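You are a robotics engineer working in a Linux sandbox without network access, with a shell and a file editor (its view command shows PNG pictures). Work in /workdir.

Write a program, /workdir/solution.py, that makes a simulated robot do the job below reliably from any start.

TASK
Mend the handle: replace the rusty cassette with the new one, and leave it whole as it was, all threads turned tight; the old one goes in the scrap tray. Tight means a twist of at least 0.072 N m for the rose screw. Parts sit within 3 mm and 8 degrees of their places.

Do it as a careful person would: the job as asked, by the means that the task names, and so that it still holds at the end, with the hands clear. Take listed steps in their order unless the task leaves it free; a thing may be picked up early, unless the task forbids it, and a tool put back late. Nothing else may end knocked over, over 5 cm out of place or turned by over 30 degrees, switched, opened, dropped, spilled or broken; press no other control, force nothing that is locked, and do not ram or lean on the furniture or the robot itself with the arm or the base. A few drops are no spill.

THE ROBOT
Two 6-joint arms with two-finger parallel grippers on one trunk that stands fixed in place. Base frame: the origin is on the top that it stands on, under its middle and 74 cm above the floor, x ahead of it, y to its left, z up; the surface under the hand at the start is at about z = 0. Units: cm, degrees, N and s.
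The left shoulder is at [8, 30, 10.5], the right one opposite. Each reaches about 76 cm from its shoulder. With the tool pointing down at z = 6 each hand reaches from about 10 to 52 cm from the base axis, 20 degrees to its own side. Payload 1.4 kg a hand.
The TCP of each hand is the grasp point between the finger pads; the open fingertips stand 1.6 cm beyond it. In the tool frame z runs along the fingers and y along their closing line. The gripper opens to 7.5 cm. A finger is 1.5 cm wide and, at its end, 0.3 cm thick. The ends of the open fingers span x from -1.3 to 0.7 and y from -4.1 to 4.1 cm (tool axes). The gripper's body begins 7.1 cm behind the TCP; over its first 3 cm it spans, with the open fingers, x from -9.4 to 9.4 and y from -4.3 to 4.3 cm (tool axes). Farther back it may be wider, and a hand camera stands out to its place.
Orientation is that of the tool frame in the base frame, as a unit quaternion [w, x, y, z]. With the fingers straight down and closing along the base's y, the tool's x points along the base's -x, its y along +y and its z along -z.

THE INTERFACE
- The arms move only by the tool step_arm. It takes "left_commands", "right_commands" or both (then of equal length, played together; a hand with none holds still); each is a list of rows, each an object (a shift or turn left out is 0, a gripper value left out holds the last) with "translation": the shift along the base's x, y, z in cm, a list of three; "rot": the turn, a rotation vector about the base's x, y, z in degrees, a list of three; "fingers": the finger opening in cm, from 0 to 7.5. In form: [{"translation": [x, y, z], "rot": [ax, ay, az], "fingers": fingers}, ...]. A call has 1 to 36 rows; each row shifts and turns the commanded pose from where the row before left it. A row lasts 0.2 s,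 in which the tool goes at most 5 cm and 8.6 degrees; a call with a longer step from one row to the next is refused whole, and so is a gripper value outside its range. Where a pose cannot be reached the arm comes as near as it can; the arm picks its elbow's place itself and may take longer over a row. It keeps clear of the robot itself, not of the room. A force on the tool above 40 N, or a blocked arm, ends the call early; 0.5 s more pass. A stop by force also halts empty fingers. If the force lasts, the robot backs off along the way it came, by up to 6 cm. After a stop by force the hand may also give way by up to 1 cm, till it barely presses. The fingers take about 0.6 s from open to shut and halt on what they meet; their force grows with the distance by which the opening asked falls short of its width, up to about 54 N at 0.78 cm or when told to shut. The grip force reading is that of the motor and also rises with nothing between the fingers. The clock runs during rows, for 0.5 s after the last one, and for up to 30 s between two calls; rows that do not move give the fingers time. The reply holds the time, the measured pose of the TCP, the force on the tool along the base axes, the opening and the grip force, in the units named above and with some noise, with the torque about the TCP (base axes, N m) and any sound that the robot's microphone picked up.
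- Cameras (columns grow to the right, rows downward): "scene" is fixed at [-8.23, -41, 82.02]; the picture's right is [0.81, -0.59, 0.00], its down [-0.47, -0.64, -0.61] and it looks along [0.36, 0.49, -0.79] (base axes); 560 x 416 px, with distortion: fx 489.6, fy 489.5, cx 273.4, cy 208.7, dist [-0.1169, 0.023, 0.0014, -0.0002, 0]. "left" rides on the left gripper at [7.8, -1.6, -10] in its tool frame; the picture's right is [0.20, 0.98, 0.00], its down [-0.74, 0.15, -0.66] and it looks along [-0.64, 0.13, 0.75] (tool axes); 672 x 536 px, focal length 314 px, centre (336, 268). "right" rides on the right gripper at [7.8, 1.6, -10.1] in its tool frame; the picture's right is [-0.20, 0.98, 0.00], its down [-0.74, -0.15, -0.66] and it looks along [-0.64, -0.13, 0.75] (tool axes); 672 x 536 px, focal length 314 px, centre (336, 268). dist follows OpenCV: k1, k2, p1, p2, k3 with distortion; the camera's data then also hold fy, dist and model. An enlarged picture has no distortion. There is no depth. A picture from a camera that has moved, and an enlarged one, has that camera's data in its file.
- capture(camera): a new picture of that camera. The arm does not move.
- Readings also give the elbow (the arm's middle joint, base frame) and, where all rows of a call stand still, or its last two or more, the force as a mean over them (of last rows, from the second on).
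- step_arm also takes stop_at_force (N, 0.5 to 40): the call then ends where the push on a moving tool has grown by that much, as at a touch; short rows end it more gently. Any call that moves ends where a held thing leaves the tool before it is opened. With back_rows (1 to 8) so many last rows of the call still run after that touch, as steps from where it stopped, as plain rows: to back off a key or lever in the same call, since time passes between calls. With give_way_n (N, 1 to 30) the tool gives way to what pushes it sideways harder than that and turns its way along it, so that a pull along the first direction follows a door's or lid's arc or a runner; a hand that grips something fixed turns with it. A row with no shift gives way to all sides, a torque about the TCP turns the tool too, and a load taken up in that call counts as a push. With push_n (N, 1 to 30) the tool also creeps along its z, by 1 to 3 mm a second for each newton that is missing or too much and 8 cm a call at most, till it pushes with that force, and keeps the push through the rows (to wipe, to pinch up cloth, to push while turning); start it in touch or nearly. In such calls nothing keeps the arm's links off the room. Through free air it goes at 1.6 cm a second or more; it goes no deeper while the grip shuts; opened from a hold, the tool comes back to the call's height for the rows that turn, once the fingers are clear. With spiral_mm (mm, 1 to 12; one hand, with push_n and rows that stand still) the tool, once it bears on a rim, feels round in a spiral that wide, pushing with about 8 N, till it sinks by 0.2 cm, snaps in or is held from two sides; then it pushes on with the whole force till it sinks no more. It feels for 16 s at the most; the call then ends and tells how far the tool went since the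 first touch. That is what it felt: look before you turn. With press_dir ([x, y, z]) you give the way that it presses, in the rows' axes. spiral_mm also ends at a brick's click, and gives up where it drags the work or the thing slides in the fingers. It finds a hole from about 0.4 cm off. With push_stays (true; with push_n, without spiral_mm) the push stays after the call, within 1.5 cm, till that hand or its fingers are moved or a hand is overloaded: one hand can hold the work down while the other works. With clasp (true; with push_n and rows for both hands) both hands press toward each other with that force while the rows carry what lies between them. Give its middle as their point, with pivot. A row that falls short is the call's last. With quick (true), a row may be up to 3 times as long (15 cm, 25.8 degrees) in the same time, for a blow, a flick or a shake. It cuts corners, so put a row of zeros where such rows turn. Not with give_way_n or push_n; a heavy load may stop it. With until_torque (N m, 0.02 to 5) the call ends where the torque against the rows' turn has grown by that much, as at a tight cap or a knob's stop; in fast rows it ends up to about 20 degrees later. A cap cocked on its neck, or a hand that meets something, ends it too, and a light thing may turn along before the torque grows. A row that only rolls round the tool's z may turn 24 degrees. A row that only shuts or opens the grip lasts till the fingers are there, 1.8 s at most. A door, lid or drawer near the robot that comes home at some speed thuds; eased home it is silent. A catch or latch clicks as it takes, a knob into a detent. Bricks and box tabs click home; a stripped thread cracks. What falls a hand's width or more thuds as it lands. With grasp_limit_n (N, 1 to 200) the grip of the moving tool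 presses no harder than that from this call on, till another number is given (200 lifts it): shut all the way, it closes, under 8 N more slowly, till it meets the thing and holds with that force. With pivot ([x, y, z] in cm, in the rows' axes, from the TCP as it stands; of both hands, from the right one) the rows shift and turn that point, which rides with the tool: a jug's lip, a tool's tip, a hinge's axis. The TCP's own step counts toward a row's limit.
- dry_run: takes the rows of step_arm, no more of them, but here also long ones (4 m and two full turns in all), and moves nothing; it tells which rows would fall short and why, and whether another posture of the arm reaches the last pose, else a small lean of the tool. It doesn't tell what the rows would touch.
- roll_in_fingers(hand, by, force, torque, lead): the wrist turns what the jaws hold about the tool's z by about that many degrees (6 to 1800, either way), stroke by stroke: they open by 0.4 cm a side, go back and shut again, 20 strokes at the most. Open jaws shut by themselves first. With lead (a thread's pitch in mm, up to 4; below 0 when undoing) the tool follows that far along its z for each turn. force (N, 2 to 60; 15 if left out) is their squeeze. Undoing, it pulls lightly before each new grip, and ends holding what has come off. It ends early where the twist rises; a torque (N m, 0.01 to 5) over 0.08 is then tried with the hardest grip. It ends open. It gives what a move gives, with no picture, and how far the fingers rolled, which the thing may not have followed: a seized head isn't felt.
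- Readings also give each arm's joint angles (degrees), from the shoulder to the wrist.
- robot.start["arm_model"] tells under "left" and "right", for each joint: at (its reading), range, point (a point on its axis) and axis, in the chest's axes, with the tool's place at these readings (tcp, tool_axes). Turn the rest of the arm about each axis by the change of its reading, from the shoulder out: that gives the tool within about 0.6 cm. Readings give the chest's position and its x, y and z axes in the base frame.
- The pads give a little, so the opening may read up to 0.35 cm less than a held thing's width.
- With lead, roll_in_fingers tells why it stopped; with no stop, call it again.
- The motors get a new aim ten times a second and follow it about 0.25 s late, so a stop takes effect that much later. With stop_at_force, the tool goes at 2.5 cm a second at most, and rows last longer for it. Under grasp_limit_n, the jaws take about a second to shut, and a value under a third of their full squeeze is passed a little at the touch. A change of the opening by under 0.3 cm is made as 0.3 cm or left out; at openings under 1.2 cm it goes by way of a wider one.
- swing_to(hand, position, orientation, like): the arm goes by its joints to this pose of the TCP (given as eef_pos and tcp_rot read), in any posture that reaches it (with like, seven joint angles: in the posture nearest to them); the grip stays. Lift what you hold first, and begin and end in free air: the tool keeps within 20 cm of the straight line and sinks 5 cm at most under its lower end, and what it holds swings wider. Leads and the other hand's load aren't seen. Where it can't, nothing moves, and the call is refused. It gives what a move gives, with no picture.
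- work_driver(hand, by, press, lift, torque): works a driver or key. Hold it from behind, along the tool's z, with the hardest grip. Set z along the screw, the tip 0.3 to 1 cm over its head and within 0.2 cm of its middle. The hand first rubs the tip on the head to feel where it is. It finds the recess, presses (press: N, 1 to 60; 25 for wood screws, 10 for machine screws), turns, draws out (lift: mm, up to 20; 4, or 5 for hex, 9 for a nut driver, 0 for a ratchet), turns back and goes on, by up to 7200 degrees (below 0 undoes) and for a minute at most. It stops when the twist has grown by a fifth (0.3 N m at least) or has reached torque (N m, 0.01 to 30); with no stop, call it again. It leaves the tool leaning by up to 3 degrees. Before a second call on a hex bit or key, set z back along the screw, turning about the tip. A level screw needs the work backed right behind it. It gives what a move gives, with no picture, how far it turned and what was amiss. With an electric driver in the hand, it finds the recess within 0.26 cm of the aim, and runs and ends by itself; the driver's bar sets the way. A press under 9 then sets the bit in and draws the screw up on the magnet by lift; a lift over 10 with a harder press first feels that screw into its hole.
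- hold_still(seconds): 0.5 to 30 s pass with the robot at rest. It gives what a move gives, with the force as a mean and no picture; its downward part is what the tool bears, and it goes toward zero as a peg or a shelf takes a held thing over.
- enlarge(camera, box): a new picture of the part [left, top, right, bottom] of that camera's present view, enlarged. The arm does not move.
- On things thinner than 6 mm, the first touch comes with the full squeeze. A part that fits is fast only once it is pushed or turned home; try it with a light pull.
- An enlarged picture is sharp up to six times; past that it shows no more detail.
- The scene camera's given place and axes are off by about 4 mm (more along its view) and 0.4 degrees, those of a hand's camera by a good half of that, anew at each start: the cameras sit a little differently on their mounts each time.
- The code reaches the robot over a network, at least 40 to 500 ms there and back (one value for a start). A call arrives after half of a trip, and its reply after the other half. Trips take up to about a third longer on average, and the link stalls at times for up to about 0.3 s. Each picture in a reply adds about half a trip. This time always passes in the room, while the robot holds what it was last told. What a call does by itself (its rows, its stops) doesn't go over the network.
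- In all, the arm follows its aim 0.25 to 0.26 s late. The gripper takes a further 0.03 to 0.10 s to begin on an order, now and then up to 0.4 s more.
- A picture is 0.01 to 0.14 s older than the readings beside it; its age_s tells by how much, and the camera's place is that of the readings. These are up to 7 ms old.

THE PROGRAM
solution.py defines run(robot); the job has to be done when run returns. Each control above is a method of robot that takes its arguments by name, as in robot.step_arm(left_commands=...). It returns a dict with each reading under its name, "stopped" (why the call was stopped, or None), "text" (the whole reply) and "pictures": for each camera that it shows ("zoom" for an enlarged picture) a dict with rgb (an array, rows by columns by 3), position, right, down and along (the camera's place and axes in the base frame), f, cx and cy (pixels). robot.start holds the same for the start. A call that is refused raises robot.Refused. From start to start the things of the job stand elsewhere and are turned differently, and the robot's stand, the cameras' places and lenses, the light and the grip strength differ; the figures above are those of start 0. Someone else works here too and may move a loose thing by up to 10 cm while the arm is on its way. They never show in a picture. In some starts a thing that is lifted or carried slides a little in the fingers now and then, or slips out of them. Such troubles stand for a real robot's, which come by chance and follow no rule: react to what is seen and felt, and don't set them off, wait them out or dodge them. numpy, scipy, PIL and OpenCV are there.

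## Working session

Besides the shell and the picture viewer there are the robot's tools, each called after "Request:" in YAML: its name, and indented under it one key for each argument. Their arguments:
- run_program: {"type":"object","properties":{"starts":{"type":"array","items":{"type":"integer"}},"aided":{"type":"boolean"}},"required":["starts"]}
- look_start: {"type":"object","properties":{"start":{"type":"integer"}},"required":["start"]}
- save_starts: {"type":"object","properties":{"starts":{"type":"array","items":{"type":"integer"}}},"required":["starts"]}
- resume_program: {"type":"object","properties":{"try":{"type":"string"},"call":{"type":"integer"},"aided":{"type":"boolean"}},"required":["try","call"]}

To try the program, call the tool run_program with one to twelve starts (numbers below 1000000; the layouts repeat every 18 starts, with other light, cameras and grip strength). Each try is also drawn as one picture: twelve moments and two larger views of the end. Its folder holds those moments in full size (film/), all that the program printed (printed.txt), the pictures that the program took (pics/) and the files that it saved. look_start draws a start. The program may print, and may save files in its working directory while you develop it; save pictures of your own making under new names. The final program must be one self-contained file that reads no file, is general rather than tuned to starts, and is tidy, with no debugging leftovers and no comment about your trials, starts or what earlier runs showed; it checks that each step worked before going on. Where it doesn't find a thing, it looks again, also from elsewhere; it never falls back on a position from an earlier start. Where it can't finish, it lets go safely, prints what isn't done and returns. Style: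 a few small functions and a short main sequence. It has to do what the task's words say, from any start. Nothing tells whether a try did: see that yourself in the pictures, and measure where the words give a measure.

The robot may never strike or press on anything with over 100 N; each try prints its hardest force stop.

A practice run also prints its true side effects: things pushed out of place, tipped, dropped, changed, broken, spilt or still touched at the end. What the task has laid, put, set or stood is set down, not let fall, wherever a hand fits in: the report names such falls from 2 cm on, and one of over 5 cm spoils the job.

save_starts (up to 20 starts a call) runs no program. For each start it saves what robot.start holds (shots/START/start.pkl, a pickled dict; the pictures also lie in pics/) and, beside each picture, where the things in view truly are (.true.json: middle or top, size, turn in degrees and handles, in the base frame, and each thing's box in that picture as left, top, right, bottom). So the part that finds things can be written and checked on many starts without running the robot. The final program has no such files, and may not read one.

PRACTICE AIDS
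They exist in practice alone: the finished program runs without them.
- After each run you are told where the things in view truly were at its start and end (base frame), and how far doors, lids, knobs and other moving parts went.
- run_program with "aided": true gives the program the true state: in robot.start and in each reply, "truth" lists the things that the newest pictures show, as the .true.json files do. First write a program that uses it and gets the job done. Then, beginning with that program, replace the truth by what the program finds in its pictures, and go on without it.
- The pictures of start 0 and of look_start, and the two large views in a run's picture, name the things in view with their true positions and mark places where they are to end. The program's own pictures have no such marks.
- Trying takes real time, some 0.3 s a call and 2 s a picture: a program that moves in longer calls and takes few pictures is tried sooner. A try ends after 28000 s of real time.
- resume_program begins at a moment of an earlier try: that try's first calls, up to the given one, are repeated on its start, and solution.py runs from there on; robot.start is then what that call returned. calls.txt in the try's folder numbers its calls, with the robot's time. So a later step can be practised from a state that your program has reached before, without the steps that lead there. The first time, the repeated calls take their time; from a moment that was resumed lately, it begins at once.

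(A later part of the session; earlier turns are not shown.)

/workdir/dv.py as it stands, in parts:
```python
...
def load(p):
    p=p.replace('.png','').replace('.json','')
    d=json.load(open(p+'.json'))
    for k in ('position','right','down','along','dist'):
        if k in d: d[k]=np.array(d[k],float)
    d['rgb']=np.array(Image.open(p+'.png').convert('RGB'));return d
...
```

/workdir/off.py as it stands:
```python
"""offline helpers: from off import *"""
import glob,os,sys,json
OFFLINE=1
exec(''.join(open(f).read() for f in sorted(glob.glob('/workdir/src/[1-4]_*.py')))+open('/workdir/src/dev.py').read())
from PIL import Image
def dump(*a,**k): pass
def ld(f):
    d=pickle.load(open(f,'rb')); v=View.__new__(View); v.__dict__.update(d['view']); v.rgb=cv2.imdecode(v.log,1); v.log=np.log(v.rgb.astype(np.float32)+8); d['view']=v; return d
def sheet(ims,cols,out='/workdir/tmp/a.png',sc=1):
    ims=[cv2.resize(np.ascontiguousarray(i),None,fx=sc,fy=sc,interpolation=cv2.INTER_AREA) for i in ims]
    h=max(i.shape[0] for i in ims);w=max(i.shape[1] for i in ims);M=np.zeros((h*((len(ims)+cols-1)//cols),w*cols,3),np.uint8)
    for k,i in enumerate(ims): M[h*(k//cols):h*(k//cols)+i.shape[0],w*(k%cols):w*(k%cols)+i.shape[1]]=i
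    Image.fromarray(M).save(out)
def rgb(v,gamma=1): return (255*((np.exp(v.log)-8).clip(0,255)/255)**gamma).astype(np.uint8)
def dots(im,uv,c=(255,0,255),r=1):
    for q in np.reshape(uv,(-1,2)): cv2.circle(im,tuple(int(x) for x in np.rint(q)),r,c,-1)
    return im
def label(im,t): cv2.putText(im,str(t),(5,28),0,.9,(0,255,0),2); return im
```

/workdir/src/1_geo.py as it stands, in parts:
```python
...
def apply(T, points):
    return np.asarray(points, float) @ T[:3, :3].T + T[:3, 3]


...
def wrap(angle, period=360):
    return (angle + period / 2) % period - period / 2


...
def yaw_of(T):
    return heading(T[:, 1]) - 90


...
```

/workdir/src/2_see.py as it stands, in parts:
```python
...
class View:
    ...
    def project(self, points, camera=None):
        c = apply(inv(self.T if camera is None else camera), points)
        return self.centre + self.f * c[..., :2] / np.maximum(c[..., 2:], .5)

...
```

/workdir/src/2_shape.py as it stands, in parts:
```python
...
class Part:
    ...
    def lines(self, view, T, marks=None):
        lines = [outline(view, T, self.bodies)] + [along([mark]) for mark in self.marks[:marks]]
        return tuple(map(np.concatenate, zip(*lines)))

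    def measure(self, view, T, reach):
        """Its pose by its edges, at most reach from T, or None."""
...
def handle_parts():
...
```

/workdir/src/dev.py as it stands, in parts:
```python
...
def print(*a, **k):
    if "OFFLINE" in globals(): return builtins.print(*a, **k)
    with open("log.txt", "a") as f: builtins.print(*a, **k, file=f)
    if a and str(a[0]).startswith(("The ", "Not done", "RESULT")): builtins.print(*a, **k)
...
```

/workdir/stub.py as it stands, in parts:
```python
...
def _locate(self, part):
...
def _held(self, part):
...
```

Request:
run_program:
  starts: [1,2,5,6,8,9,10,11,12,14,16,17]
  aided: true

```text
start 1: the program ran to its end; ended at 152 s after 184 calls; force stops 0; side effects: none; picture: runs/028_start1/film.png
truly, at the start (base frame, cm): new cassette middle [22.5, -20.5, 0.5], turned 69.0 degrees; rose cover middle [28.0, -2.5, 4.8], turned -90.0 degrees; door lever middle [28.0, 2.4, 8.1], turned -90.0 degrees; handle scrap top [38.5, 27.8, 0.4], turned -76.0 degrees; scrap tray middle [38.5, 27.8, 1.1], turned -76.0 degrees; cross screwdriver middle [19.6, 22.6, 1.5], turned -113.0 degrees; door handle leaflet middle [57.5, -4.6, 13.3], turned -97.0 degrees
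truly, at the end (base frame, cm): new cassette middle [22.5, -20.5, 0.5], turned 69.0 degrees; rose cover middle [28.0, -2.5, 4.8], turned -90.0 degrees; door lever middle [33.2, -5.4, 2.8], turned -90.0 degrees; handle scrap top [38.5, 27.8, 0.4], turned -76.0 degrees; scrap tray middle [38.5, 27.8, 1.1], turned -76.0 degrees; cross screwdriver middle [19.6, 22.6, 1.5], turned -113.0 degrees; door handle leaflet middle [57.5, -4.6, 13.3], turned -97.0 degrees
The cover: no hand can take it where it has to go.
RESULT failed the cover cannot be found 150.8

start 2: the program ran to its end; ended at 1225 s after 673 calls; force stops 1, the hardest at 136 N; side effects: handle screw1 on the floor; picture: runs/028_start2/film.png
truly, at the start (base frame, cm): new cassette middle [36.4, -33.1, 0.5], turned 167.0 degrees; rose cover middle [33.0, -22.5, 4.8], turned -90.0 degrees; door lever middle [33.0, -17.6, 8.1], turned -90.0 degrees; handle scrap top [49.9, 2.8, 0.4], turned -82.0 degrees; cross screwdriver middle [32.1, 7.4, 1.5], turned -118.0 degrees; door handle leaflet middle [67.3, -19.7, 13.3], turned -91.0 degrees; scrap tray middle [49.9, 2.8, 1.1], turned -82.0 degrees
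truly, at the end (base frame, cm): new cassette middle [33.0, -22.5, 4.0], turned -89.0 degrees; rose plate middle [33.0, -22.5, 5.7], turned -90.0 degrees; rose cover middle [29.0, -15.5, 4.8], turned -89.0 degrees; door lever middle [27.6, -25.2, 2.8], turned -90.0 degrees; rusty cassette middle [50.5, 3.2, 0.9], turned -52.0 degrees; handle scrap top [49.9, 2.8, 0.4], turned -82.0 degrees; cross screwdriver middle [32.1, 7.4, 1.5], turned -118.0 degrees; door handle leaflet middle [67.3, -19.7, 13.3], turned -91.0 degrees; scrap tray middle [49.9, 2.8, 1.1], turned -82.0 degrees
The new cassette: it is not where it was.
The plate: something is in the way down.
The plate: it has slid in the fingers.
RESULT failed the plate cannot be found 1223.0

start 5: the program ran to its end; ended at 101 s after 82 calls; force stops 0; side effects: none; picture: runs/028_start5/film.png
truly, at the start (base frame, cm): new cassette middle [19.7, -23.1, 0.5], turned -162.0 degrees; rose cover middle [33.0, -7.5, 4.8], turned -90.0 degrees; door lever middle [33.0, -2.6, 8.1], turned -90.0 degrees; handle scrap top [46.1, 24.4, 0.4], turned -105.0 degrees; scrap tray middle [46.1, 24.4, 1.1], turned -105.0 degrees; door handle leaflet middle [65.0, -11.7, 13.3], turned -97.0 degrees
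truly, at the end (base frame, cm): new cassette middle [19.7, -23.1, 0.5], turned -162.0 degrees; rose cover middle [33.0, -7.5, 4.8], turned -90.0 degrees; door lever middle [33.0, -2.6, 8.1], turned -90.0 degrees; handle scrap top [46.1, 24.4, 0.4], turned -105.0 degrees; cross screwdriver middle [20.1, 12.4, 1.5], turned -58.0 degrees; scrap tray middle [46.1, 24.4, 1.1], turned -105.0 degrees; door handle leaflet middle [65.0, -11.7, 13.3], turned -97.0 degrees
RESULT failed the tray cannot be found 101.0

start 6: the program ran to its end; ended at 1296 s after 843 calls; force stops 0; side effects: none; picture: runs/028_start6/film.png
truly, at the start (base frame, cm): new cassette middle [45.7, -30.2, 0.5], turned 122.0 degrees; rose cover middle [33.0, -7.5, 4.8], turned -90.0 degrees; door lever middle [33.0, -2.6, 8.1], turned -90.0 degrees; handle scrap top [47.9, 10.0, 0.4], turned -84.0 degrees; cross screwdriver middle [21.7, 20.5, 1.5], turned -128.0 degrees; scrap tray middle [47.9, 10.0, 1.1], turned -84.0 degrees; door handle leaflet middle [68.7, -3.9, 13.3], turned -92.0 degrees
truly, at the end (base frame, cm): new cassette middle [33.0, -7.5, 4.0], turned 87.0 degrees; rose plate middle [33.0, -7.5, 4.9], turned -90.0 degrees; rose screw middle [33.0, -5.7, 4.2], turned -47.0 degrees; rose screw middle [33.0, -9.3, 4.2], turned -62.0 degrees; rose cover middle [33.0, -7.5, 4.8], turned -91.0 degrees; door lever middle [33.0, -2.6, 8.1], turned -90.0 degrees; rusty cassette middle [48.3, 10.2, 0.9], turned -54.0 degrees; handle scrap top [48.0, 10.0, 0.4], turned -84.0 degrees; cross screwdriver middle [21.7, 20.5, 1.5], turned -128.0 degrees; scrap tray middle [48.0, 10.0, 1.1], turned -84.0 degrees; door handle leaflet middle [68.7, -3.9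, 13.3], turned -92.0 degrees
The plate: it has slid in the fingers.
The plate: it is not where it was.
The plate: it is not where it was.
RESULT done 1296.1

start 8: the program ran to its end; ended at 475 s after 298 calls; force stops 1, the hardest at 40 N; side effects: none; picture: runs/028_start8/film.png
truly, at the start (base frame, cm): new cassette middle [29.6, -14.8, 0.5], turned 86.0 degrees; rose cover middle [28.0, -2.5, 4.8], turned -90.0 degrees; door lever middle [28.0, 2.4, 8.1], turned -90.0 degrees; handle scrap top [40.9, 28.2, 0.4], turned -97.0 degrees; scrap tray middle [40.9, 28.2, 1.1], turned -97.0 degrees; cross screwdriver middle [20.7, 29.5, 1.5], turned -122.0 degrees; door handle leaflet middle [61.0, 2.5, 13.3], turned -98.0 degrees
truly, at the end (base frame, cm): new cassette middle [29.6, -14.8, 0.5], turned 86.0 degrees; rose plate middle [28.0, -2.5, 4.9], turned -90.0 degrees; rose cover middle [24.1, 4.6, 4.8], turned -91.0 degrees; door lever middle [22.6, -5.4, 2.8], turned -90.0 degrees; handle scrap top [40.9, 28.2, 0.4], turned -97.0 degrees; scrap tray middle [40.9, 28.2, 1.1], turned -97.0 degrees; cross screwdriver middle [20.7, 29.5, 1.5], turned -122.0 degrees; door handle leaflet middle [61.0, 2.5, 13.3], turned -98.0 degrees
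The plate: it did not come up.
RESULT failed the plate cannot be found 475.1

start 9: the program ran to its end; ended at 580 s after 309 calls; force stops 1, the hardest at 40 N; side effects: handle cassette is still touched; picture: runs/028_start9/film.png
truly, at the start (base frame, cm): new cassette middle [31.0, -16.8, 0.5], turned 157.0 degrees; rose cover middle [33.0, -7.5, 4.8], turned -90.0 degrees; door lever middle [33.0, -2.6, 8.1], turned -90.0 degrees; handle scrap top [41.6, 19.9, 0.4], turned -116.0 degrees; scrap tray middle [41.6, 19.9, 1.1], turned -116.0 degrees; cross screwdriver middle [26.9, 26.5, 1.5], turned -66.0 degrees; door handle leaflet middle [61.3, 6.0, 13.3], turned -90.0 degrees
truly, at the end (base frame, cm): new cassette middle [33.2, -8.4, 9.5], turned 157.0 degrees; rose plate middle [37.0, -0.5, 3.9], turned -90.0 degrees; rose screw middle [37.0, 1.3, 5.0], turned -165.0 degrees; rose screw middle [37.0, -2.3, 5.0], turned 178.0 degrees; rose cover middle [29.0, -0.5, 4.8], turned -90.0 degrees; door lever middle [38.5, -10.1, 2.8], turned -92.0 degrees; rusty cassette middle [42.2, 19.8, 0.9], turned -176.0 degrees; handle scrap top [41.6, 19.9, 0.4], turned -116.0 degrees; scrap tray middle [41.6, 19.9, 1.1], turned -116.0 degrees; cross screwdriver middle [26.9, 26.5, 1.5], turned -66.0 degrees; door handle leaflet middle [61.3, 6.0, 13.3], turned -90.0 degrees
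The rusty cassette: the tray has moved.
The new cassette: something is in the way down.
The new cassette: it has slid in the fingers.
The new cassette: it has slid in the fingers.
The new cassette: the hand cannot put it down anywhere.
The new cassette: the hand cannot put it down anywhere.
The new cassette: the hand cannot put it down anywhere.
The new cassette: the hand cannot put it down anywhere.
The new cassette: the hand cannot put it down anywhere.
The new cassette: the hand cannot put it down anywhere.
The new cassette: the hand cannot put it down anywhere.
RESULT failed the new cassette could not be moved 579.9

start 10: the program ran to its end; ended at 1208 s after 754 calls; force stops 0; side effects: none; picture: runs/028_start10/film.png
truly, at the start (base frame, cm): new cassette middle [16.9, -7.6, 0.5], turned 165.0 degrees; rose cover middle [33.0, -12.5, 4.8], turned -90.0 degrees; door lever middle [33.0, -7.6, 8.1], turned -90.0 degrees; handle scrap top [43.0, 19.4, 0.4], turned -69.0 degrees; scrap tray middle [43.0, 19.4, 1.1], turned -69.0 degrees; cross screwdriver middle [26.5, 20.7, 1.5], turned -103.0 degrees; door handle leaflet middle [64.8, -12.9, 13.3], turned -83.0 degrees
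truly, at the end (base frame, cm): new cassette middle [33.0, -12.5, 4.0], turned 91.0 degrees; rose plate middle [33.0, -12.5, 4.9], turned -90.0 degrees; rose screw middle [33.0, -10.7, 4.2], turned 13.0 degrees; rose screw middle [47.4, -65.6, 0.3], turned 0.0 degrees; rose cover middle [29.0, -5.5, 4.8], turned -90.0 degrees; door lever middle [38.3, -15.2, 2.8], turned -91.0 degrees; rusty cassette middle [43.0, 19.3, 0.9], turned -40.0 degrees; handle scrap top [43.0, 19.4, 0.4], turned -69.0 degrees; scrap tray middle [43.0, 19.4, 1.1], turned -69.0 degrees; cross screwdriver middle [26.5, 20.7, 1.5], turned -103.0 degrees; door handle leaflet middle [64.8, -12.9, 13.3], turned -83.0 degrees
The plate: it has slid in the fingers.
The plate: it has slid in the fingers.
The plate: it is not where it was.
The plate: it has slid in the fingers.
RESULT failed the fingers have lost the screw 1207.5

start 11: the program ran to its end; ended at 162 s after 88 calls; force stops 0; side effects: handle screw0 is still touched; picture: runs/028_start11/film.png
truly, at the start (base frame, cm): new cassette middle [18.8, -15.7, 0.5], turned 123.0 degrees; rose cover middle [28.0, -2.5, 4.8], turned -90.0 degrees; door lever middle [28.0, 2.4, 8.1], turned -90.0 degrees; handle scrap top [36.3, 30.4, 0.4], turned -90.0 degrees; scrap tray middle [36.3, 30.4, 1.1], turned -90.0 degrees; cross screwdriver middle [20.8, 21.8, 1.5], turned -56.0 degrees; door handle leaflet middle [60.0, -3.4, 13.3], turned -94.0 degrees
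truly, at the end (base frame, cm): new cassette middle [18.8, -15.7, 0.5], turned 123.0 degrees; rose plate middle [28.0, -2.5, 4.9], turned -90.0 degrees; rose screw middle [28.0, -0.7, 4.2], turned -89.0 degrees; rose screw middle [28.0, -4.3, 4.2], turned -90.0 degrees; rose cover middle [23.9, 4.5, 4.8], turned -91.0 degrees; door lever middle [33.4, -5.2, 2.8], turned -90.0 degrees; rusty cassette middle [28.0, -2.5, 4.0], turned -90.0 degrees; handle scrap top [36.3, 30.4, 0.4], turned -90.0 degrees; scrap tray middle [36.3, 30.4, 1.1], turned -90.0 degrees; cross screwdriver middle [20.8, 21.8, 1.5], turned -56.0 degrees; door handle leaflet middle [60.0, -3.4, 13.3], turned -94.0 degrees
RESULT failed the fingers have lost the screw 162.0

start 12: the program ran to its end; ended at 144 s after 175 calls; force stops 0; side effects: none; picture: runs/028_start12/film.png
truly, at the start (base frame, cm): new cassette middle [32.7, -25.4, 0.5], turned -123.0 degrees; rose cover middle [23.0, -22.5, 4.8], turned -90.0 degrees; door lever middle [23.0, -17.6, 8.1], turned -90.0 degrees; handle scrap top [33.5, 0.7, 0.4], turned -90.0 degrees; door handle leaflet middle [57.0, -5.0, 13.3], turned -84.0 degrees; scrap tray middle [33.5, 0.7, 1.1], turned -90.0 degrees; cross screwdriver middle [15.1, 4.8, 1.5], turned -84.0 degrees
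truly, at the end (base frame, cm): new cassette middle [32.7, -25.4, 0.5], turned -123.0 degrees; rose cover middle [23.0, -22.5, 4.8], turned -90.0 degrees; door lever middle [17.8, -25.1, 2.8], turned -90.0 degrees; door handle leaflet middle [57.0, -5.0, 13.3], turned -84.0 degrees; scrap tray middle [33.5, 0.7, 1.1], turned -90.0 degrees; cross screwdriver middle [15.1, 4.8, 1.5], turned -84.0 degrees
The cover: no hand can take it where it has to go.
RESULT failed the cover cannot be found 143.3

start 14: the program ran to its end; ended at 948 s after 641 calls; force stops 1, the hardest at 40 N; side effects: none; picture: runs/028_start14/film.png
truly, at the start (base frame, cm): new cassette middle [28.7, -20.9, 0.5], turned 159.0 degrees; rose cover middle [33.0, -7.5, 4.8], turned -90.0 degrees; door lever middle [33.0, -2.6, 8.1], turned -90.0 degrees; handle scrap top [45.5, 25.9, 0.4], turned -67.0 degrees; scrap tray middle [45.5, 25.9, 1.1], turned -67.0 degrees; cross screwdriver middle [31.9, 19.5, 1.5], turned -93.0 degrees; door handle leaflet middle [67.8, 1.9, 13.3], turned -96.0 degrees
truly, at the end (base frame, cm): 
The plate: it has slid in the fingers.
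The plate: it is not where it was.
The plate: it is not between the fingers.
The plate: something is in the way down.
RESULT failed the fingers have lost the screw 948.2

start 16: the program ran to its end; ended at 675 s after 343 calls; force stops 0; side effects: handle plate is still touched; picture: runs/028_start16/film.png
truly, at the start (base frame, cm): new cassette middle [38.4, -22.4, 0.5], turned 113.0 degrees; rose cover middle [33.0, 2.5, 4.8], turned -90.0 degrees; door lever middle [33.0, 7.4, 8.1], turned -90.0 degrees; handle scrap top [49.2, 31.5, 0.4], turned -104.0 degrees; scrap tray middle [49.2, 31.5, 1.1], turned -104.0 degrees; cross screwdriver middle [20.4, 26.7, 1.5], turned -63.0 degrees; door handle leaflet middle [60.8, -1.0, 13.3], turned -98.0 degrees
truly, at the end (base frame, cm): new cassette middle [33.0, 2.5, 4.0], turned -93.0 degrees; rose plate middle [33.0, 2.5, 4.9], turned -90.0 degrees; rose screw middle [32.8, 4.4, 4.9], turned -127.0 degrees; rose screw middle [33.0, 0.7, 4.7], turned 172.0 degrees; rose cover middle [29.0, 9.6, 4.8], turned -90.0 degrees; door lever middle [27.8, -0.3, 2.8], turned -90.0 degrees; rusty cassette middle [48.8, 31.3, 0.9], turned -105.0 degrees; cross screwdriver middle [20.4, 26.7, 1.5], turned -63.0 degrees; door handle leaflet middle [60.8, -1.0, 13.3], turned -98.0 degrees; scrap tray middle [49.2, 31.5, 1.1], turned -104.0 degrees
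The new cassette: no hand can take it where it has to go.
The new cassette: it is not where it was.
RESULT failed the fingers do not come down round the screw 674.8

start 17: the program ran to its end; ended at 1106 s after 684 calls; force stops 0; side effects: none; picture: runs/028_start17/film.png
truly, at the start (base frame, cm): new cassette middle [27.1, -38.9, 0.5], turned 119.0 degrees; rose cover middle [33.0, -17.5, 4.8], turned -90.0 degrees; door lever middle [33.0, -12.6, 8.1], turned -90.0 degrees; handle scrap top [50.7, 11.6, 0.4], turned -58.0 degrees; door handle leaflet middle [61.9, -22.7, 13.3], turned -106.0 degrees; scrap tray middle [50.7, 11.6, 1.1], turned -58.0 degrees; cross screwdriver middle [22.3, 1.5, 1.5], turned -106.0 degrees
truly, at the end (base frame, cm): new cassette middle [33.0, -17.5, 4.0], turned 87.0 degrees; rose plate middle [33.0, -17.5, 4.9], turned -86.0 degrees; rose screw middle [33.0, -15.7, 4.2], turned 118.0 degrees; rose screw middle [30.5, -22.8, 3.8], turned 56.0 degrees; rose cover middle [29.2, -10.4, 4.8], turned -90.0 degrees; door lever middle [38.4, -20.3, 2.8], turned -90.0 degrees; rusty cassette middle [50.5, 11.8, 0.9], turned 93.0 degrees; handle scrap top [50.7, 11.6, 0.4], turned -58.0 degrees; scrap tray middle [50.7, 11.6, 1.1], turned -58.0 degrees; cross screwdriver middle [22.3, 1.5, 1.5], turned -106.0 degrees; door handle leaflet middle [61.9, -22.7, 13.3], turned -106.0 degrees
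The plate: it has slid in the fingers.
RESULT failed the fingers have lost the screw 1105.9
```

```bash
cd /workdir; for s in 2 6 10 14 16 17; do echo == $s; grep -h "^STATE" runs/028_start$s/log.txt | cut -c1-130; done; echo; tail -n 12 runs/028_start5/log.txt | cut -c1-200; grep -A8 "STEP 5" runs/028_start1/log.txt | cut -c1-200
```

```text
== 2
STATE mounted [([0.2, 1.7], 5, 3.3), ([0.0, -1.8], 0, 3.3)] [-90.0, -90.0]
STATE mounted [([-0.2, 1.8], 13, 3.3), ([0.1, -1.8], 11, 3.4)] [-90.0, -90.0]
STATE caged [([0.0, 1.9], 14, 3.4)] [-95.0, -94.0]
STATE mounted [([0.5, 1.8], 33, 4.1)] [-95.0, -90.0]
STATE caged [([0.0, 1.8], 0, 3.3)] [-91.0, -90.0]
STATE mounted [([0.5, 2.1], 38, 4.2)] [-91.0, -90.0]
STATE caged [([0.0, 1.8], 0, 3.3)] [-90.0, -89.0]
== 6
STATE mounted [([-0.1, 1.7], 18, 3.4), ([0.0, -1.8], 0, 3.3)] [87.0, -90.0]
STATE caged [([0.0, 1.8], 0, 3.3), ([0.0, -1.8], 0, 3.3)] [91.0, -89.0]
STATE mounted [([0.0, 1.8], 0, 3.3), ([0.0, -1.8], 0, 3.3)] [91.0, -90.0]
STATE mounted [([0.0, 1.8], 0, 3.3), ([-0.2, -1.9], 16, 3.3)] [92.0, -90.0]
STATE caged [([0.0, 1.8], 0, 3.3), ([0.0, -1.8], 0, 3.3)] [91.0, -90.0]
STATE mounted [([0.0, 1.8], 0, 3.3), ([0.0, -1.8], 0, 3.3)] [87.0, -96.0]
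STATE mounted [([0.0, 1.8], 0, 3.3), ([0.0, -1.8], 0, 3.3)] [87.0, -90.0]
STATE tight [([0.0, 1.8], 0, 2.8), ([0.0, -1.8], 0, 3.3)] [87.0, -90.0]
STATE tight [([0.0, 1.8], 0, 2.8), ([0.0, -1.8], 0, 2.8)] [87.0, -90.0]
== 10
STATE mounted [([0.1, 1.8], 14, 3.4), ([0.0, -1.8], 0, 3.3)] [90.0, -90.0]
STATE caged [([0.0, 1.8], 0, 3.3), ([0.0, -1.8], 0, 3.3)] [88.0, -92.0]
STATE mounted [([0.5, 1.7], 31, 4.1), ([0.0, -1.8], 0, 3.3)] [88.0, -90.0]
STATE caged [([-0.2, 1.8], 15, 3.3), ([0.0, -1.8], 0, 3.3)] [89.0, -88.0]
STATE mounted [([0.0, 1.8], 0, 3.3), ([0.0, -1.8], 0, 3.3)] [89.0, -90.0]
STATE mounted [([0.2, 1.7], 5, 3.3), ([0.2, -1.8], 10, 3.2)] [89.0, -90.0]
STATE caged [([0.2, 1.7], 5, 3.3), ([0.0, -1.8], 0, 3.3)] [89.0, -90.0]
STATE mounted [([0.0, 1.8], 0, 3.3)] [91.0, -90.0]
STATE tight [([0.0, 1.8], 0, 2.8)] [91.0, -90.0]
== 14
STATE mounted [([0.1, 1.8], 12, 3.4), ([-0.2, -1.5], 19, 4.3)] [90.0, -90.0]
STATE caged [([0.0, 1.8], 0, 3.3), ([0.0, -1.8], 0, 3.3)] [87.0, -94.0]
STATE mounted [] []
STATE mounted [] []
STATE mounted [] []
STATE mounted [] []
== 16
STATE mounted [([-0.2, 1.9], 19, 3.4), ([0.0, -1.8], 0, 3.3)] [-93.0, -90.0]
== 17
STATE mounted [([0.0, 1.8], 0, 3.3), ([0.0, -1.9], 3, 3.5)] [87.0, -90.0]
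STATE caged [([0.0, 1.8], 0, 3.3), ([-0.2, -1.8], 16, 3.3)] [96.0, -90.0]
STATE mounted [([0.0, 1.8], 0, 3.3), ([-2.5, -5.3], 83, 3.0)] [91.0, -90.0]
STATE caged [([0.0, 1.8], 0, 3.3), ([-2.5, -5.3], 83, 3.0)] [91.0, -90.0]
STATE mounted [([-0.1, 1.9], 18, 3.4), ([-2.5, -5.3], 83, 3.0)] [91.0, -90.0]
STATE caged [([-0.1, 1.9], 18, 3.4), ([-2.5, -5.3], 83, 3.0)] [91.0, -90.0]
STATE mounted [([-0.1, 1.9], 15, 3.4), ([-2.5, -5.3], 83, 3.0)] [90.0, -90.0]
STATE caged [([-0.1, 1.8], 14, 3.4), ([-2.5, -5.3], 83, 3.0)] [90.0, -90.0]
STATE mounted [([-0.2, 1.8], 17, 3.3), ([-2.5, -5.3], 83, 3.0)] [87.0, -86.0]
STATE tight [([0.0, 1.8], 0, 2.8), ([-2.5, -5.3], 83, 3.0)] [87.0, -86.0]

   door left 4 of 4 2.0 [-0.06 -0.15  0.21] [-0.31 -0.11 -0.03]
   door left 2 of 2 0.6 [ 0.09 -0.08  0.01] [-0.13 -0.03  0.04]
   see tray [13.1 32.   0. ] 70 -> None 0.37 | err None [([46.1, 24.4, 1.1], -105.0, 0)]
   door left 4 of 4 1.3 [-0.08 -0.1  -0.01] [ 0.15  0.07 -0.1 ]
   see tray [12.3 32.   0. ] -200 -> None 0.4 | err None [([46.1, 24.4, 1.1], -105.0, 0)]
   door NOT SEEN right 0
   door NOT SEEN right 0
   door NOT SEEN right 0
   door NOT SEEN left 0
   door NOT SEEN left 0
   door left 2 of 2 2.0 [0.13 0.   0.1 ] [-0.28 -0.14  0.09]
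RESULT failed the tray cannot be found 101.0
=== STEP 5 bring after call 57 t 64.7
The cover: no hand can take it where it has to go.
   door right 4 of 4 0.6 [ 0.03 -0.03  0.01] [-0.07 -0.13 -0.08]
   see cover [-0.5  -0.45  3.5 ] 0 -> [ 0.53  0.49 -0.12] [-0.4  0.5  1.1] 0.9 | err [ 0.   0.  -0.1] 1 
   see cover [ 5.1  -6.75  0.  ] 0 -> None 0.21 | err None [([28.0, -2.5, 4.8], -90.0, 0)]
   see cover [ 1.25 14.95  3.5 ] 0 -> None 0.21 | err None [([28.0, -2.5, 4.8], -90.0, 0)]
   door right 3 of 3 0.9 [ 0.02 -0.02 -0.01] [-0.08 -0.03 -0.05]
   see cover [-0.5  -0.45  3.5 ] 0 -> [ 0.52  0.47 -0.12] [-0.5  0.5 -0.7] 0.87 | err [ 0.   0.  -0.1] -1 
   see cover [ 5.1  -6.75  0.  ] 0 -> None 0.2 | err None [([28.0, -2.5, 4.8], -90.0, 0)]
```

```bash
cd /workdir; grep -A12 "^SCREW" runs/028_start11/log.txt | cut -c1-220 | tail -14; echo; grep -n -B3 -A3 "^after\|did not come" runs/028_start8/log.txt | cut -c1-200 | head -40
```

```text
SCREW 1.8 right -88.0 80.0 125.0 call 72
   door right 3 of 3 0.8 [-0.07  0.01 -0.02] [0.05 0.1  0.05]
before         [([-9.2, -13.2, 0.5], 0, 0.0, 123.0), ([0.0, 0.0, 4.9], 0, 4.5, -90.0), ([0.0, 1.8, 4.2], 0, 2.8), ([0.0, -1.8, 4.2], 0, 2.8)] [ 0.6 -0.2  0. ]
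   stop: stopped in row 9 (right hand): the force on the tool changed by as much as was a [-0.01  1.77  6.84]
   touch [-0.9 -0.2 -0.1] [-0.01  1.77  6.84]
  | back [ 0.09 -0.05 -0.09] [-0.1  0.7 -0.6]     [0.52 0.31 0.31] 5.24 [0.9 1.5 7.6] 0.0 0.0 148.8
  | back [ 0.11 -0.05 -0.11] [-0.2  0.4  0.9]     [0.39 0.4  0.32] 5.24 [0.  1.7 6.5] -0.02 0.0 155.3
  | back [ 0.06 -0.01 -0.09] [1.3 1.4 0.4]     [0.45 0.43 0.32] 5.24 [0.4 1.1 6.1] -0.01 0.0 162.0
RESULT failed the fingers have lost the screw 162.0

95-   lowered [ 0.2 -0.6  0.2] [0.01 0.11 0.03] [0.33 0.39 0.09]
96-   gripped 4.84 [-0.26 -0.28  0.69] [-0.08 -0.07 -0.07]
97-   stop: stopped in row 2 (left hand): the force on the tool passed its limit at 40 N (th [-0.35 -0.12  6.79]
98:The plate: it did not come up.
99-   door left 4 of 4 1.1 [-0.    0.06 -0.07] [ 0.17  0.01 -0.05]
100-   see plate [-0.15 -0.1   3.5 ] 0 -> None 0.4 | err None [([28.0, -2.5, 4.9], -90.0, 0)]
101-   see plate [ 1.6  -1.15  3.5 ] 0 -> None 0.43 | err None [([28.0, -2.5, 4.9], -90.0, 0)]
```

```bash
cd /workdir; n=$(grep -n "^STATE mounted" runs/028_start2/log.txt | sed -n 2p | cut -d: -f1); sed -n "$n,+17p" runs/028_start2/log.txt | cut -c1-210; grep -n "136\|HEARD" runs/028_start2/log.txt runs/028_start2/calls.txt | cut -c1-200 | head -8; echo; n=$(grep -n "^STATE caged" runs/028_start17/log.txt | sed -n 1p | cut -d: -f1); sed -n "$n,+14p" runs/028_start17/log.txt | cut -c1-170;  echo; n=$(grep -n "^STATE caged" runs/028_start10/log.txt | sed -n 3p | cut -d: -f1); sed -n "$n,+14p" runs/028_start10/log.txt | cut -c1-170
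```

```text
STATE mounted [([-0.2, 1.8], 13, 3.3), ([0.1, -1.8], 11, 3.4)] [-90.0, -90.0]
   door right 4 of 4 1.0 [ 0.   -0.04 -0.01] [-0.12 -0.   -0.18]
before         [([0.0, 0.0, 4.0], 0, 3.5, -90.0), ([0.0, 0.0, 4.9], 0, 4.5, -90.0), ([-0.2, 1.8, 4.9], 13, 3.3), ([0.1, -1.8, 4.9], 11, 3.4)] [-0.1 -0.9 -1.1]
   stop: stopped in row 7 (right hand): the force on the tool changed by as much as was a [-0.    1.81  7.12]
   touch [ 0.2 -0.6 -0.3] [-0.    1.81  7.12]
  | back [-0.07  0.   -0.12] [-0.1  0.9  0.1]after          [([0.0, 0.0, 4.0], 0, 3.5, -90.0), ([0.0, 0.0, 4.9], 0, 4.5, -88.0), ([-0.2, 1.9, 4.9], 16, 3.3, -123.0), ([0.2, -1.8, 4.9], 12, 3.4, -21.0)] [ 0.5 -0
   door right 3 of 3 0.3 [-0.03 -0.03  0.  ] [-0.04 -0.01  0.01]
before         [([0.0, 0.0, 4.0], 0, 3.5, -90.0), ([0.0, 0.0, 4.9], 0, 4.5, -88.0), ([-0.2, 1.9, 4.9], 16, 3.3), ([0.2, -1.8, 4.9], 12, 3.4)] [-0.1  0.7  0.3]
   stop: stopped in row 5 (right hand): the force on the tool changed by as much as was a [ 0.04 -1.76  7.08]
   touch [-0.3  0.2  1.8] [ 0.04 -1.76  7.08]
   stop: stopped in row 15 (right hand): the force on the tool passed its limit at 136 N  [-0.74 -3.44 10.08]
   HEARD thud at 797.8
  | back [0.03 0.04 0.06] [1.  0.1 0.4]after          [([0.0, 0.0, 4.0], 0, 3.5, -95.0), ([0.0, 0.0, 4.9], 0, 4.5, -94.0), ([0.0, 1.9, 4.9], 14, 3.4, 126.0)] [1.3 0.1 0. ]
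   door right 4 of 4 1.3 [ 0.04 -0.04  0.02] [-0.04 -0.12 -0.13]
STATE caged [([0.0, 1.9], 14, 3.4)] [-95.0, -94.0]
=== STEP 14 bring after call 396 t 805.8
PLAN plate right yaw 30 lean 0 805.8 call 396
   door right 4 of 4 0.4 [ 0.   -0.01 -0.  ] [ 0.01  0.   -0.03]
runs/028_start2/log.txt:21:   HEARD pop at 63.0
runs/028_start2/log.txt:34:   HEARD pop at 94.2
runs/028_start2/log.txt:209:   stop: stopped in row 15 (right hand): the force on the tool passed its limit at 136 N  [-0.74 -3.44 10.08]
runs/028_start2/log.txt:210:   HEARD thud at 797.8
runs/028_start2/calls.txt:136:136 294.4 s enlarge
runs/028_start2/calls.txt:610:610 1136.1 s capture
runs/028_start2/calls.txt:611:611 1136.8 s enlarge

STATE caged [([0.0, 1.8], 0, 3.3), ([-0.2, -1.8], 16, 3.3)] [96.0, -90.0]
=== STEP 12 bring after call 322 t 574.2
PLAN plate right yaw 15 lean 0 574.2 call 322
   door right 4 of 4 0.7 [ 0.02 -0.01 -0.01] [ 0.01 -0.03 -0.03]
   see plate [-0.01  0.04  4.52] 0 -> [-0.02 -0.04  0.03] [ 0.  -0.1 -0. ] 0.92 | err [-0. -0.  0.] 0 
   lowered [0.2 0.7 0. ] [-0.1   0.04  0.17] [-0.11 -0.02  0.31]
   gripped 4.88 [0.22 0.22 0.48] [-0.04 -0.05  0.05]
   lifted 4.88 [-1.5 -0.8 -2.2] [-0.12 -0.04  0.12]
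   to [4.  7.  3.5] 0 yaw 15 585.2 call 332
   door right 2 of 2 0.6 [ 0.   -0.05  0.01] [-0.11  0.   -0.01]
   see plate [4.2  7.07 7.1 ] 0 -> [-0.04 -0.07 -0.16] [-4.1  0.9 -0.5] 0.84 | err [-0.1  0.   0.2] 1 
   lowered [1.8 0.5 3.8] [ 0.03 -0.02 -0.  ] [ 0.25 -0.04 -0.17]
   see plate [4.  7.  3.5] 0 -> [0.08 0.02 0.03] [0.1 0.1 0.2] 0.79 | err [-0.  -0.1  0. ] 0 
=== STEP 13 bring after call 344 t 597.2
PLAN plate right yaw 30 lean 0 597.2 call 344

STATE caged [([0.2, 1.7], 5, 3.3), ([0.0, -1.8], 0, 3.3)] [89.0, -90.0]
=== STEP 18 bring after call 592 t 923.0
PLAN plate right yaw 45 lean 0 923.0 call 592
   door right 3 of 3 0.2 [ 0.01 -0.01 -0.  ] [-0.01 -0.02 -0.1 ]
   see plate [-0.01 -0.01  4.53] 0 -> [ 0.05  0.01 -0.  ] [-0.1 -0.1 -0.2] 0.86 | err [ 0. -0.  0.] 0 
   lowered [0.  0.1 0.5] [-0.03 -0.17  0.12] [-0.14 -0.12 -0.  ]
   gripped 4.84 [0.03 0.32 0.79] [-0.08  0.02  0.01]
   lifted 4.84 [ 0.5 -0.4 -1. ] [-0.08  0.01  0.07]
   to [4.  7.  3.5] 0 yaw 45 939.0 call 605
   door right 3 of 3 0.3 [ 0.03 -0.02 -0.01] [-0.02 -0.03 -0.07]
   see plate [3.86 7.26 7.18] 0 -> [ 0.01 -0.08 -0.07] [ 6.1 -5.4 -0.9] 0.83 | err [0.1 0.1 0.5] -0 
The plate: it has slid in the fingers.
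   to [ 4.  12.   3.5] -120 yaw -74 944.7 call 610
   door right 3 of 3 0.5 [-0.05  0.01 -0.03] [0.01 0.   0.08]
   see plate [ 3.98 11.96  6.99] -120 -> [ 0.1  -0.07  0.03] [ 0.2 -0.2  0.2] 0.88 | err [-0.  -0.   0.1] -0 
```

```bash
cd /workdir; cat > t2.py <<'E'
from off import *
ims=[]
for s,k in ((2,1),(2,2),(2,3),(17,1),(10,2),(10,5),(14,0),(14,2)):
    f=sorted(glob.glob(f'runs/028_start{s}/d*_heads.pkl'))[k]; ims.append(label(rgb(ld(f)['view'],.8),f'{s} {k}'))
sheet(ims,4,sc=.7)
E
OMP_NUM_THREADS=1 python3 t2.py
```

```text
(no output)
```

View /workdir/tmp/a.png

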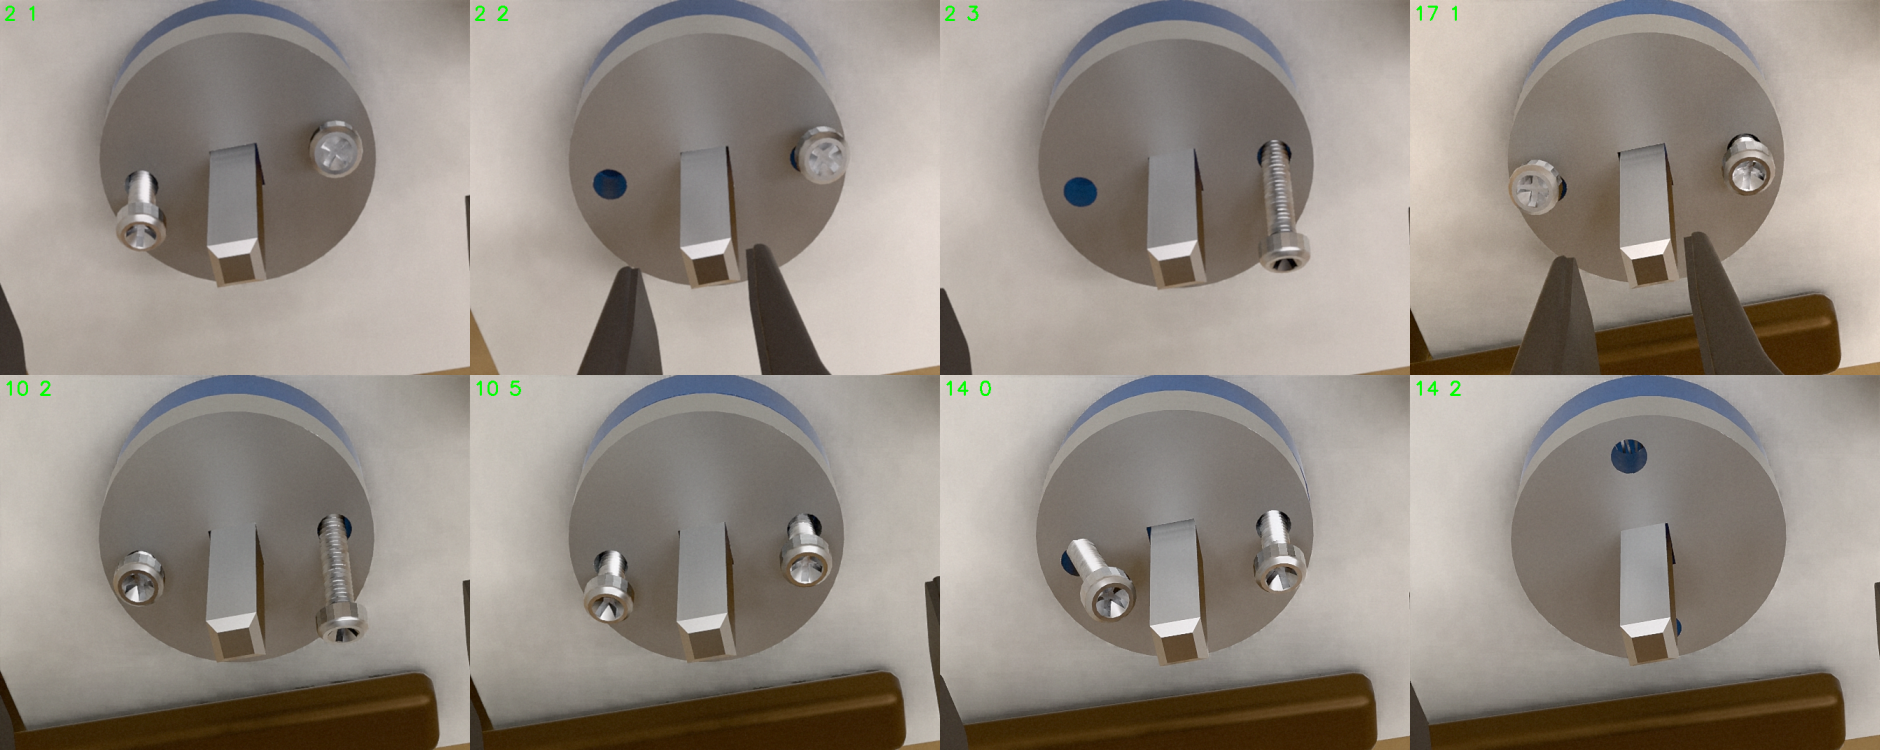

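```bash
cd /workdir; for s in 6 14 9; do echo "== $s"; grep -B4 -A1 "^The " runs/028_start$s/log.txt | grep -v "door \|^--" | cut -c1-175 | head -$((s==9?17:24)); done; grep -h "left the tool\|slid\b" runs/028_start*/log.txt | grep -v "^The" | cut -c1-150
```

```text
== 6
   lifted 4.83 [ 0.4 -0.1 -1.1] [-0.08  0.01  0.07]
   to [4.  7.  3.5] 0 yaw 0 758.9 call 513
   see plate [4.17 6.98 7.17] -0 -> [-0.09  0.   -0.12] [ 2.2 -0.1 -0.3] 0.88 | err [-0.  -0.   0.1] -0 
The plate: it has slid in the fingers.
   to [ 4.  12.   3.5] -210 yaw -210 764.0 call 518
   see plate [ 3.9  11.97  7.12] -210 -> [ 0.05 -0.02 -0.02] [0.  0.1 0.1] 0.88 | err [ 0.  -0.   0.1] 0 
   lowered [0.8 1.2 3.3] [ 0.06 -0.08  0.08] [0.01 0.03 0.08]
   see plate [ 4.  12.   3.5] -210 -> None 0.15 | err None [([37.0, 4.4, 3.9], 60.0, 0)]
The plate: it is not where it was.
   see plate [3.83 7.1  7.09] -0 -> [ 0.03 -0.02 -0.22] [ 0.2 -0.1 -0.3] 0.82 | err [-0.  -0.   0.1] -1 
   lowered [-0.7  0.5  1.1] [-0.02  0.01  0.03] [-0.35 -0.07  0.41]
   see plate [4.  7.  3.5] 0 -> None 0.18 | err None [([37.1, -0.5, 3.9], -89.0, 0)]
The plate: it is not where it was.
== 14
   lifted 4.84 [ 0.1 -0.1 -0.7] [-0.06 -0.01  0.13]
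   to [4.  7.  3.5] 0 yaw 45 621.0 call 364
   see plate [4.08 7.09 7.17] -0 -> [-0.03  0.03 -0.07] [ 0.5 -0.5  0.3] 0.82 | err [0.  0.  0.3] 0 
The plate: it has slid in the fingers.
   to [ 4.  12.   3.5] -120 yaw -75 626.2 call 369
   see plate [3.99 7.21 7.07] 0 -> None 0.1 | err None [([37.9, 4.5, 3.9], 149.0, 0)]
   lowered [ 0.8 -0.7  0.3] [ 0.04 -0.03 -0.11] [-0.35 -0.13  0.2 ]
   see plate [4.  7.  3.5] 0 -> None 0.07 | err None [([37.9, 4.5, 3.9], 149.0, 0)]
The plate: it is not where it was.
   see plate [ 4.94 12.    3.51] -30 -> [ 0.02  0.   -0.02] [ 0.1  0.1 -0.7] 0.87 | err [ 0.1  0.  -0. ] 90 
   lowered [-0.3  0.1 -0.8] [ 0.05  0.03 -0.05] [-0.14  0.02  0.13]
   gripped 0.29 [0.11 0.03 2.45] [ 0.11 -0.06 -0.19]
The plate: it is not between the fingers.
   see plate [4.09 6.96 3.51] -0 -> [-0.03  0.06  0.04] [0.2 0.1 1. ] 0.86 | err None 
   lowered [-0.4 -1.2  3.4] [-0.07  0.08  0.38] [ 0.26  0.03 -0.08]
   lowered [-0.55 -0.58  4.03] [-0.07  0.08  0.38] [ 0.26  0.03 -0.08]
   lowered [-0.16 -0.75  4.09] [-0.07  0.08  0.38] [ 0.26  0.03 -0.08]
The plate: something is in the way down.
== 9
   lifted 4.74 [-1.5  0.9 -1.6] [-0.01 -0.06 -0.05]
   to [ 8.82 27.76  0.16] -86 yaw -26 491.6 call 246
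   see tray [ 8.82 27.76 -0.24] 64 -> [ 0.63 -1.17 -0.2 ] [ 0.2  0.8 -0.1] 0.56 | err [ 0.8 -0.8 -0.4] -0 
The rusty cassette: the tray has moved.
   to [ 9.45 26.59 -0.04] -86 yaw -26 501.2 call 251
   stop: stopped in row 2 (right hand): the force on the tool changed by as much as was a [ 0.06 -0.01  9.93]
   lowered [-0.8 -0.2 -0.6] [ 0.06 -0.01  4.58] [ 0.13 -0.07  0.2 ]
   stop: stopped in row 3 (right hand): the force on the tool changed by as much as was a [-0.01  0.04  9.91]
   lowered [-1.2 -1.7 -0.7] [-0.01  0.04  4.56] [ 0.34 -0.37  0.32]
The new cassette: something is in the way down.
   to [0.  0.  3.5] -180 yaw 30 546.3 call 285
   see new cassette [0.08 0.11 9.34] -180 -> [ 0.22 -0.05 -0.23] [  5.9  -3.7 -68.1] 0.48 | err [0.4 0.1 0.5] -68 
The new cassette: it has slid in the fingers.
   to [0.  0.  3.5] 0 yaw -82 550.9 call 290
   see new cassette [ 0.02 -0.15  9.32] 0 -> [0.07 0.12 0.23] [-5.5  2.1 67.6] 0.86 | err [-0.  -0.   0.4] -0 
The new cassette: it has slid in the fingers.
The new cassette: the hand cannot put it down anywhere.
   stop: stopped in row 6 (right hand): the held thing left the tool; the commanded pose  [ 0.06 -0.03 10.12]
   stop: stopped in row 2 (right hand): the held thing left the tool; the commanded pose  [2.78 0.21 6.37]
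```

```bash
cd /workdir; cat > t.py <<'E'
from off import *
P={p.name:p for p in handle_parts()}; ims=[]; n=0
for f in sorted(glob.glob('runs/028_start*/d*_locate.pkl')+glob.glob('runs/028_start*/d*_held.pkl')):
    d=pickle.load(open(f,'rb')); p=P[d['part']]; T,F,R=d['T'],d['found'],d['true']; n+=1
    if R is None or norm((R-T)[:3,3])>1.3: continue
    if F is None or norm((F-R)[:2,3])>.7 or (p.name not in('cover',) and abs(wrap(yaw_of(F)-yaw_of(R),p.period))>5):
        d=ld(f); v=d['view']; G=p.measure(v,T,1); print(f[9:],p.name,round(p.share,2),G is None)
        ims.append(label(dots(rgb(v,.7),v.project(apply(p.last,p.lines(v,p.last)[0]))),f[14:-4]))
print(n,len(ims))
sheet(ims[::max(1,len(ims)//12)][:12],4,sc=.65)
E
OMP_NUM_THREADS=1 python3 t.py | tail -42 | awk '{printf "%s | ", $0}'
```

```text
start1/d009_locate.pkl tray 0.49 False | start10/d049_held.pkl plate 0.47 False | start10/d052_locate.pkl plate 0.35 True | start12/d010_locate.pkl tray 0.35 True | start12/d032_locate.pkl cover 0.06 True | start14/d009_locate.pkl tray 0.67 False | start14/d054_locate.pkl plate 0.86 False | start14/d055_locate.pkl plate 0.87 False | start17/d050_locate.pkl plate 0.91 False | start17/d062_locate.pkl plate 0.88 False | start2/d065_held.pkl plate 0.45 False | start2/d075_held.pkl plate 0.49 False | start5/d018_locate.pkl tray 0.37 True | start5/d020_locate.pkl tray 0.39 True | start6/d025_locate.pkl tray 0.27 True | start6/d063_locate.pkl plate 0.15 True | start6/d068_locate.pkl plate 0.18 True | start8/d024_locate.pkl plate 0.4 True | start8/d032_locate.pkl plate 0.37 True | start8/d036_locate.pkl plate 0.42 True | start8/d048_locate.pkl plate 0.34 True | start8/d060_locate.pkl plate 0.12 True | start9/d025_locate.pkl tray 0.56 False | start9/d027_locate.pkl tray 0.63 False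 | start9/d031_held.pkl new cassette 0.38 True | start9/d032_held.pkl new cassette 0.48 False | 541 26 | 
```

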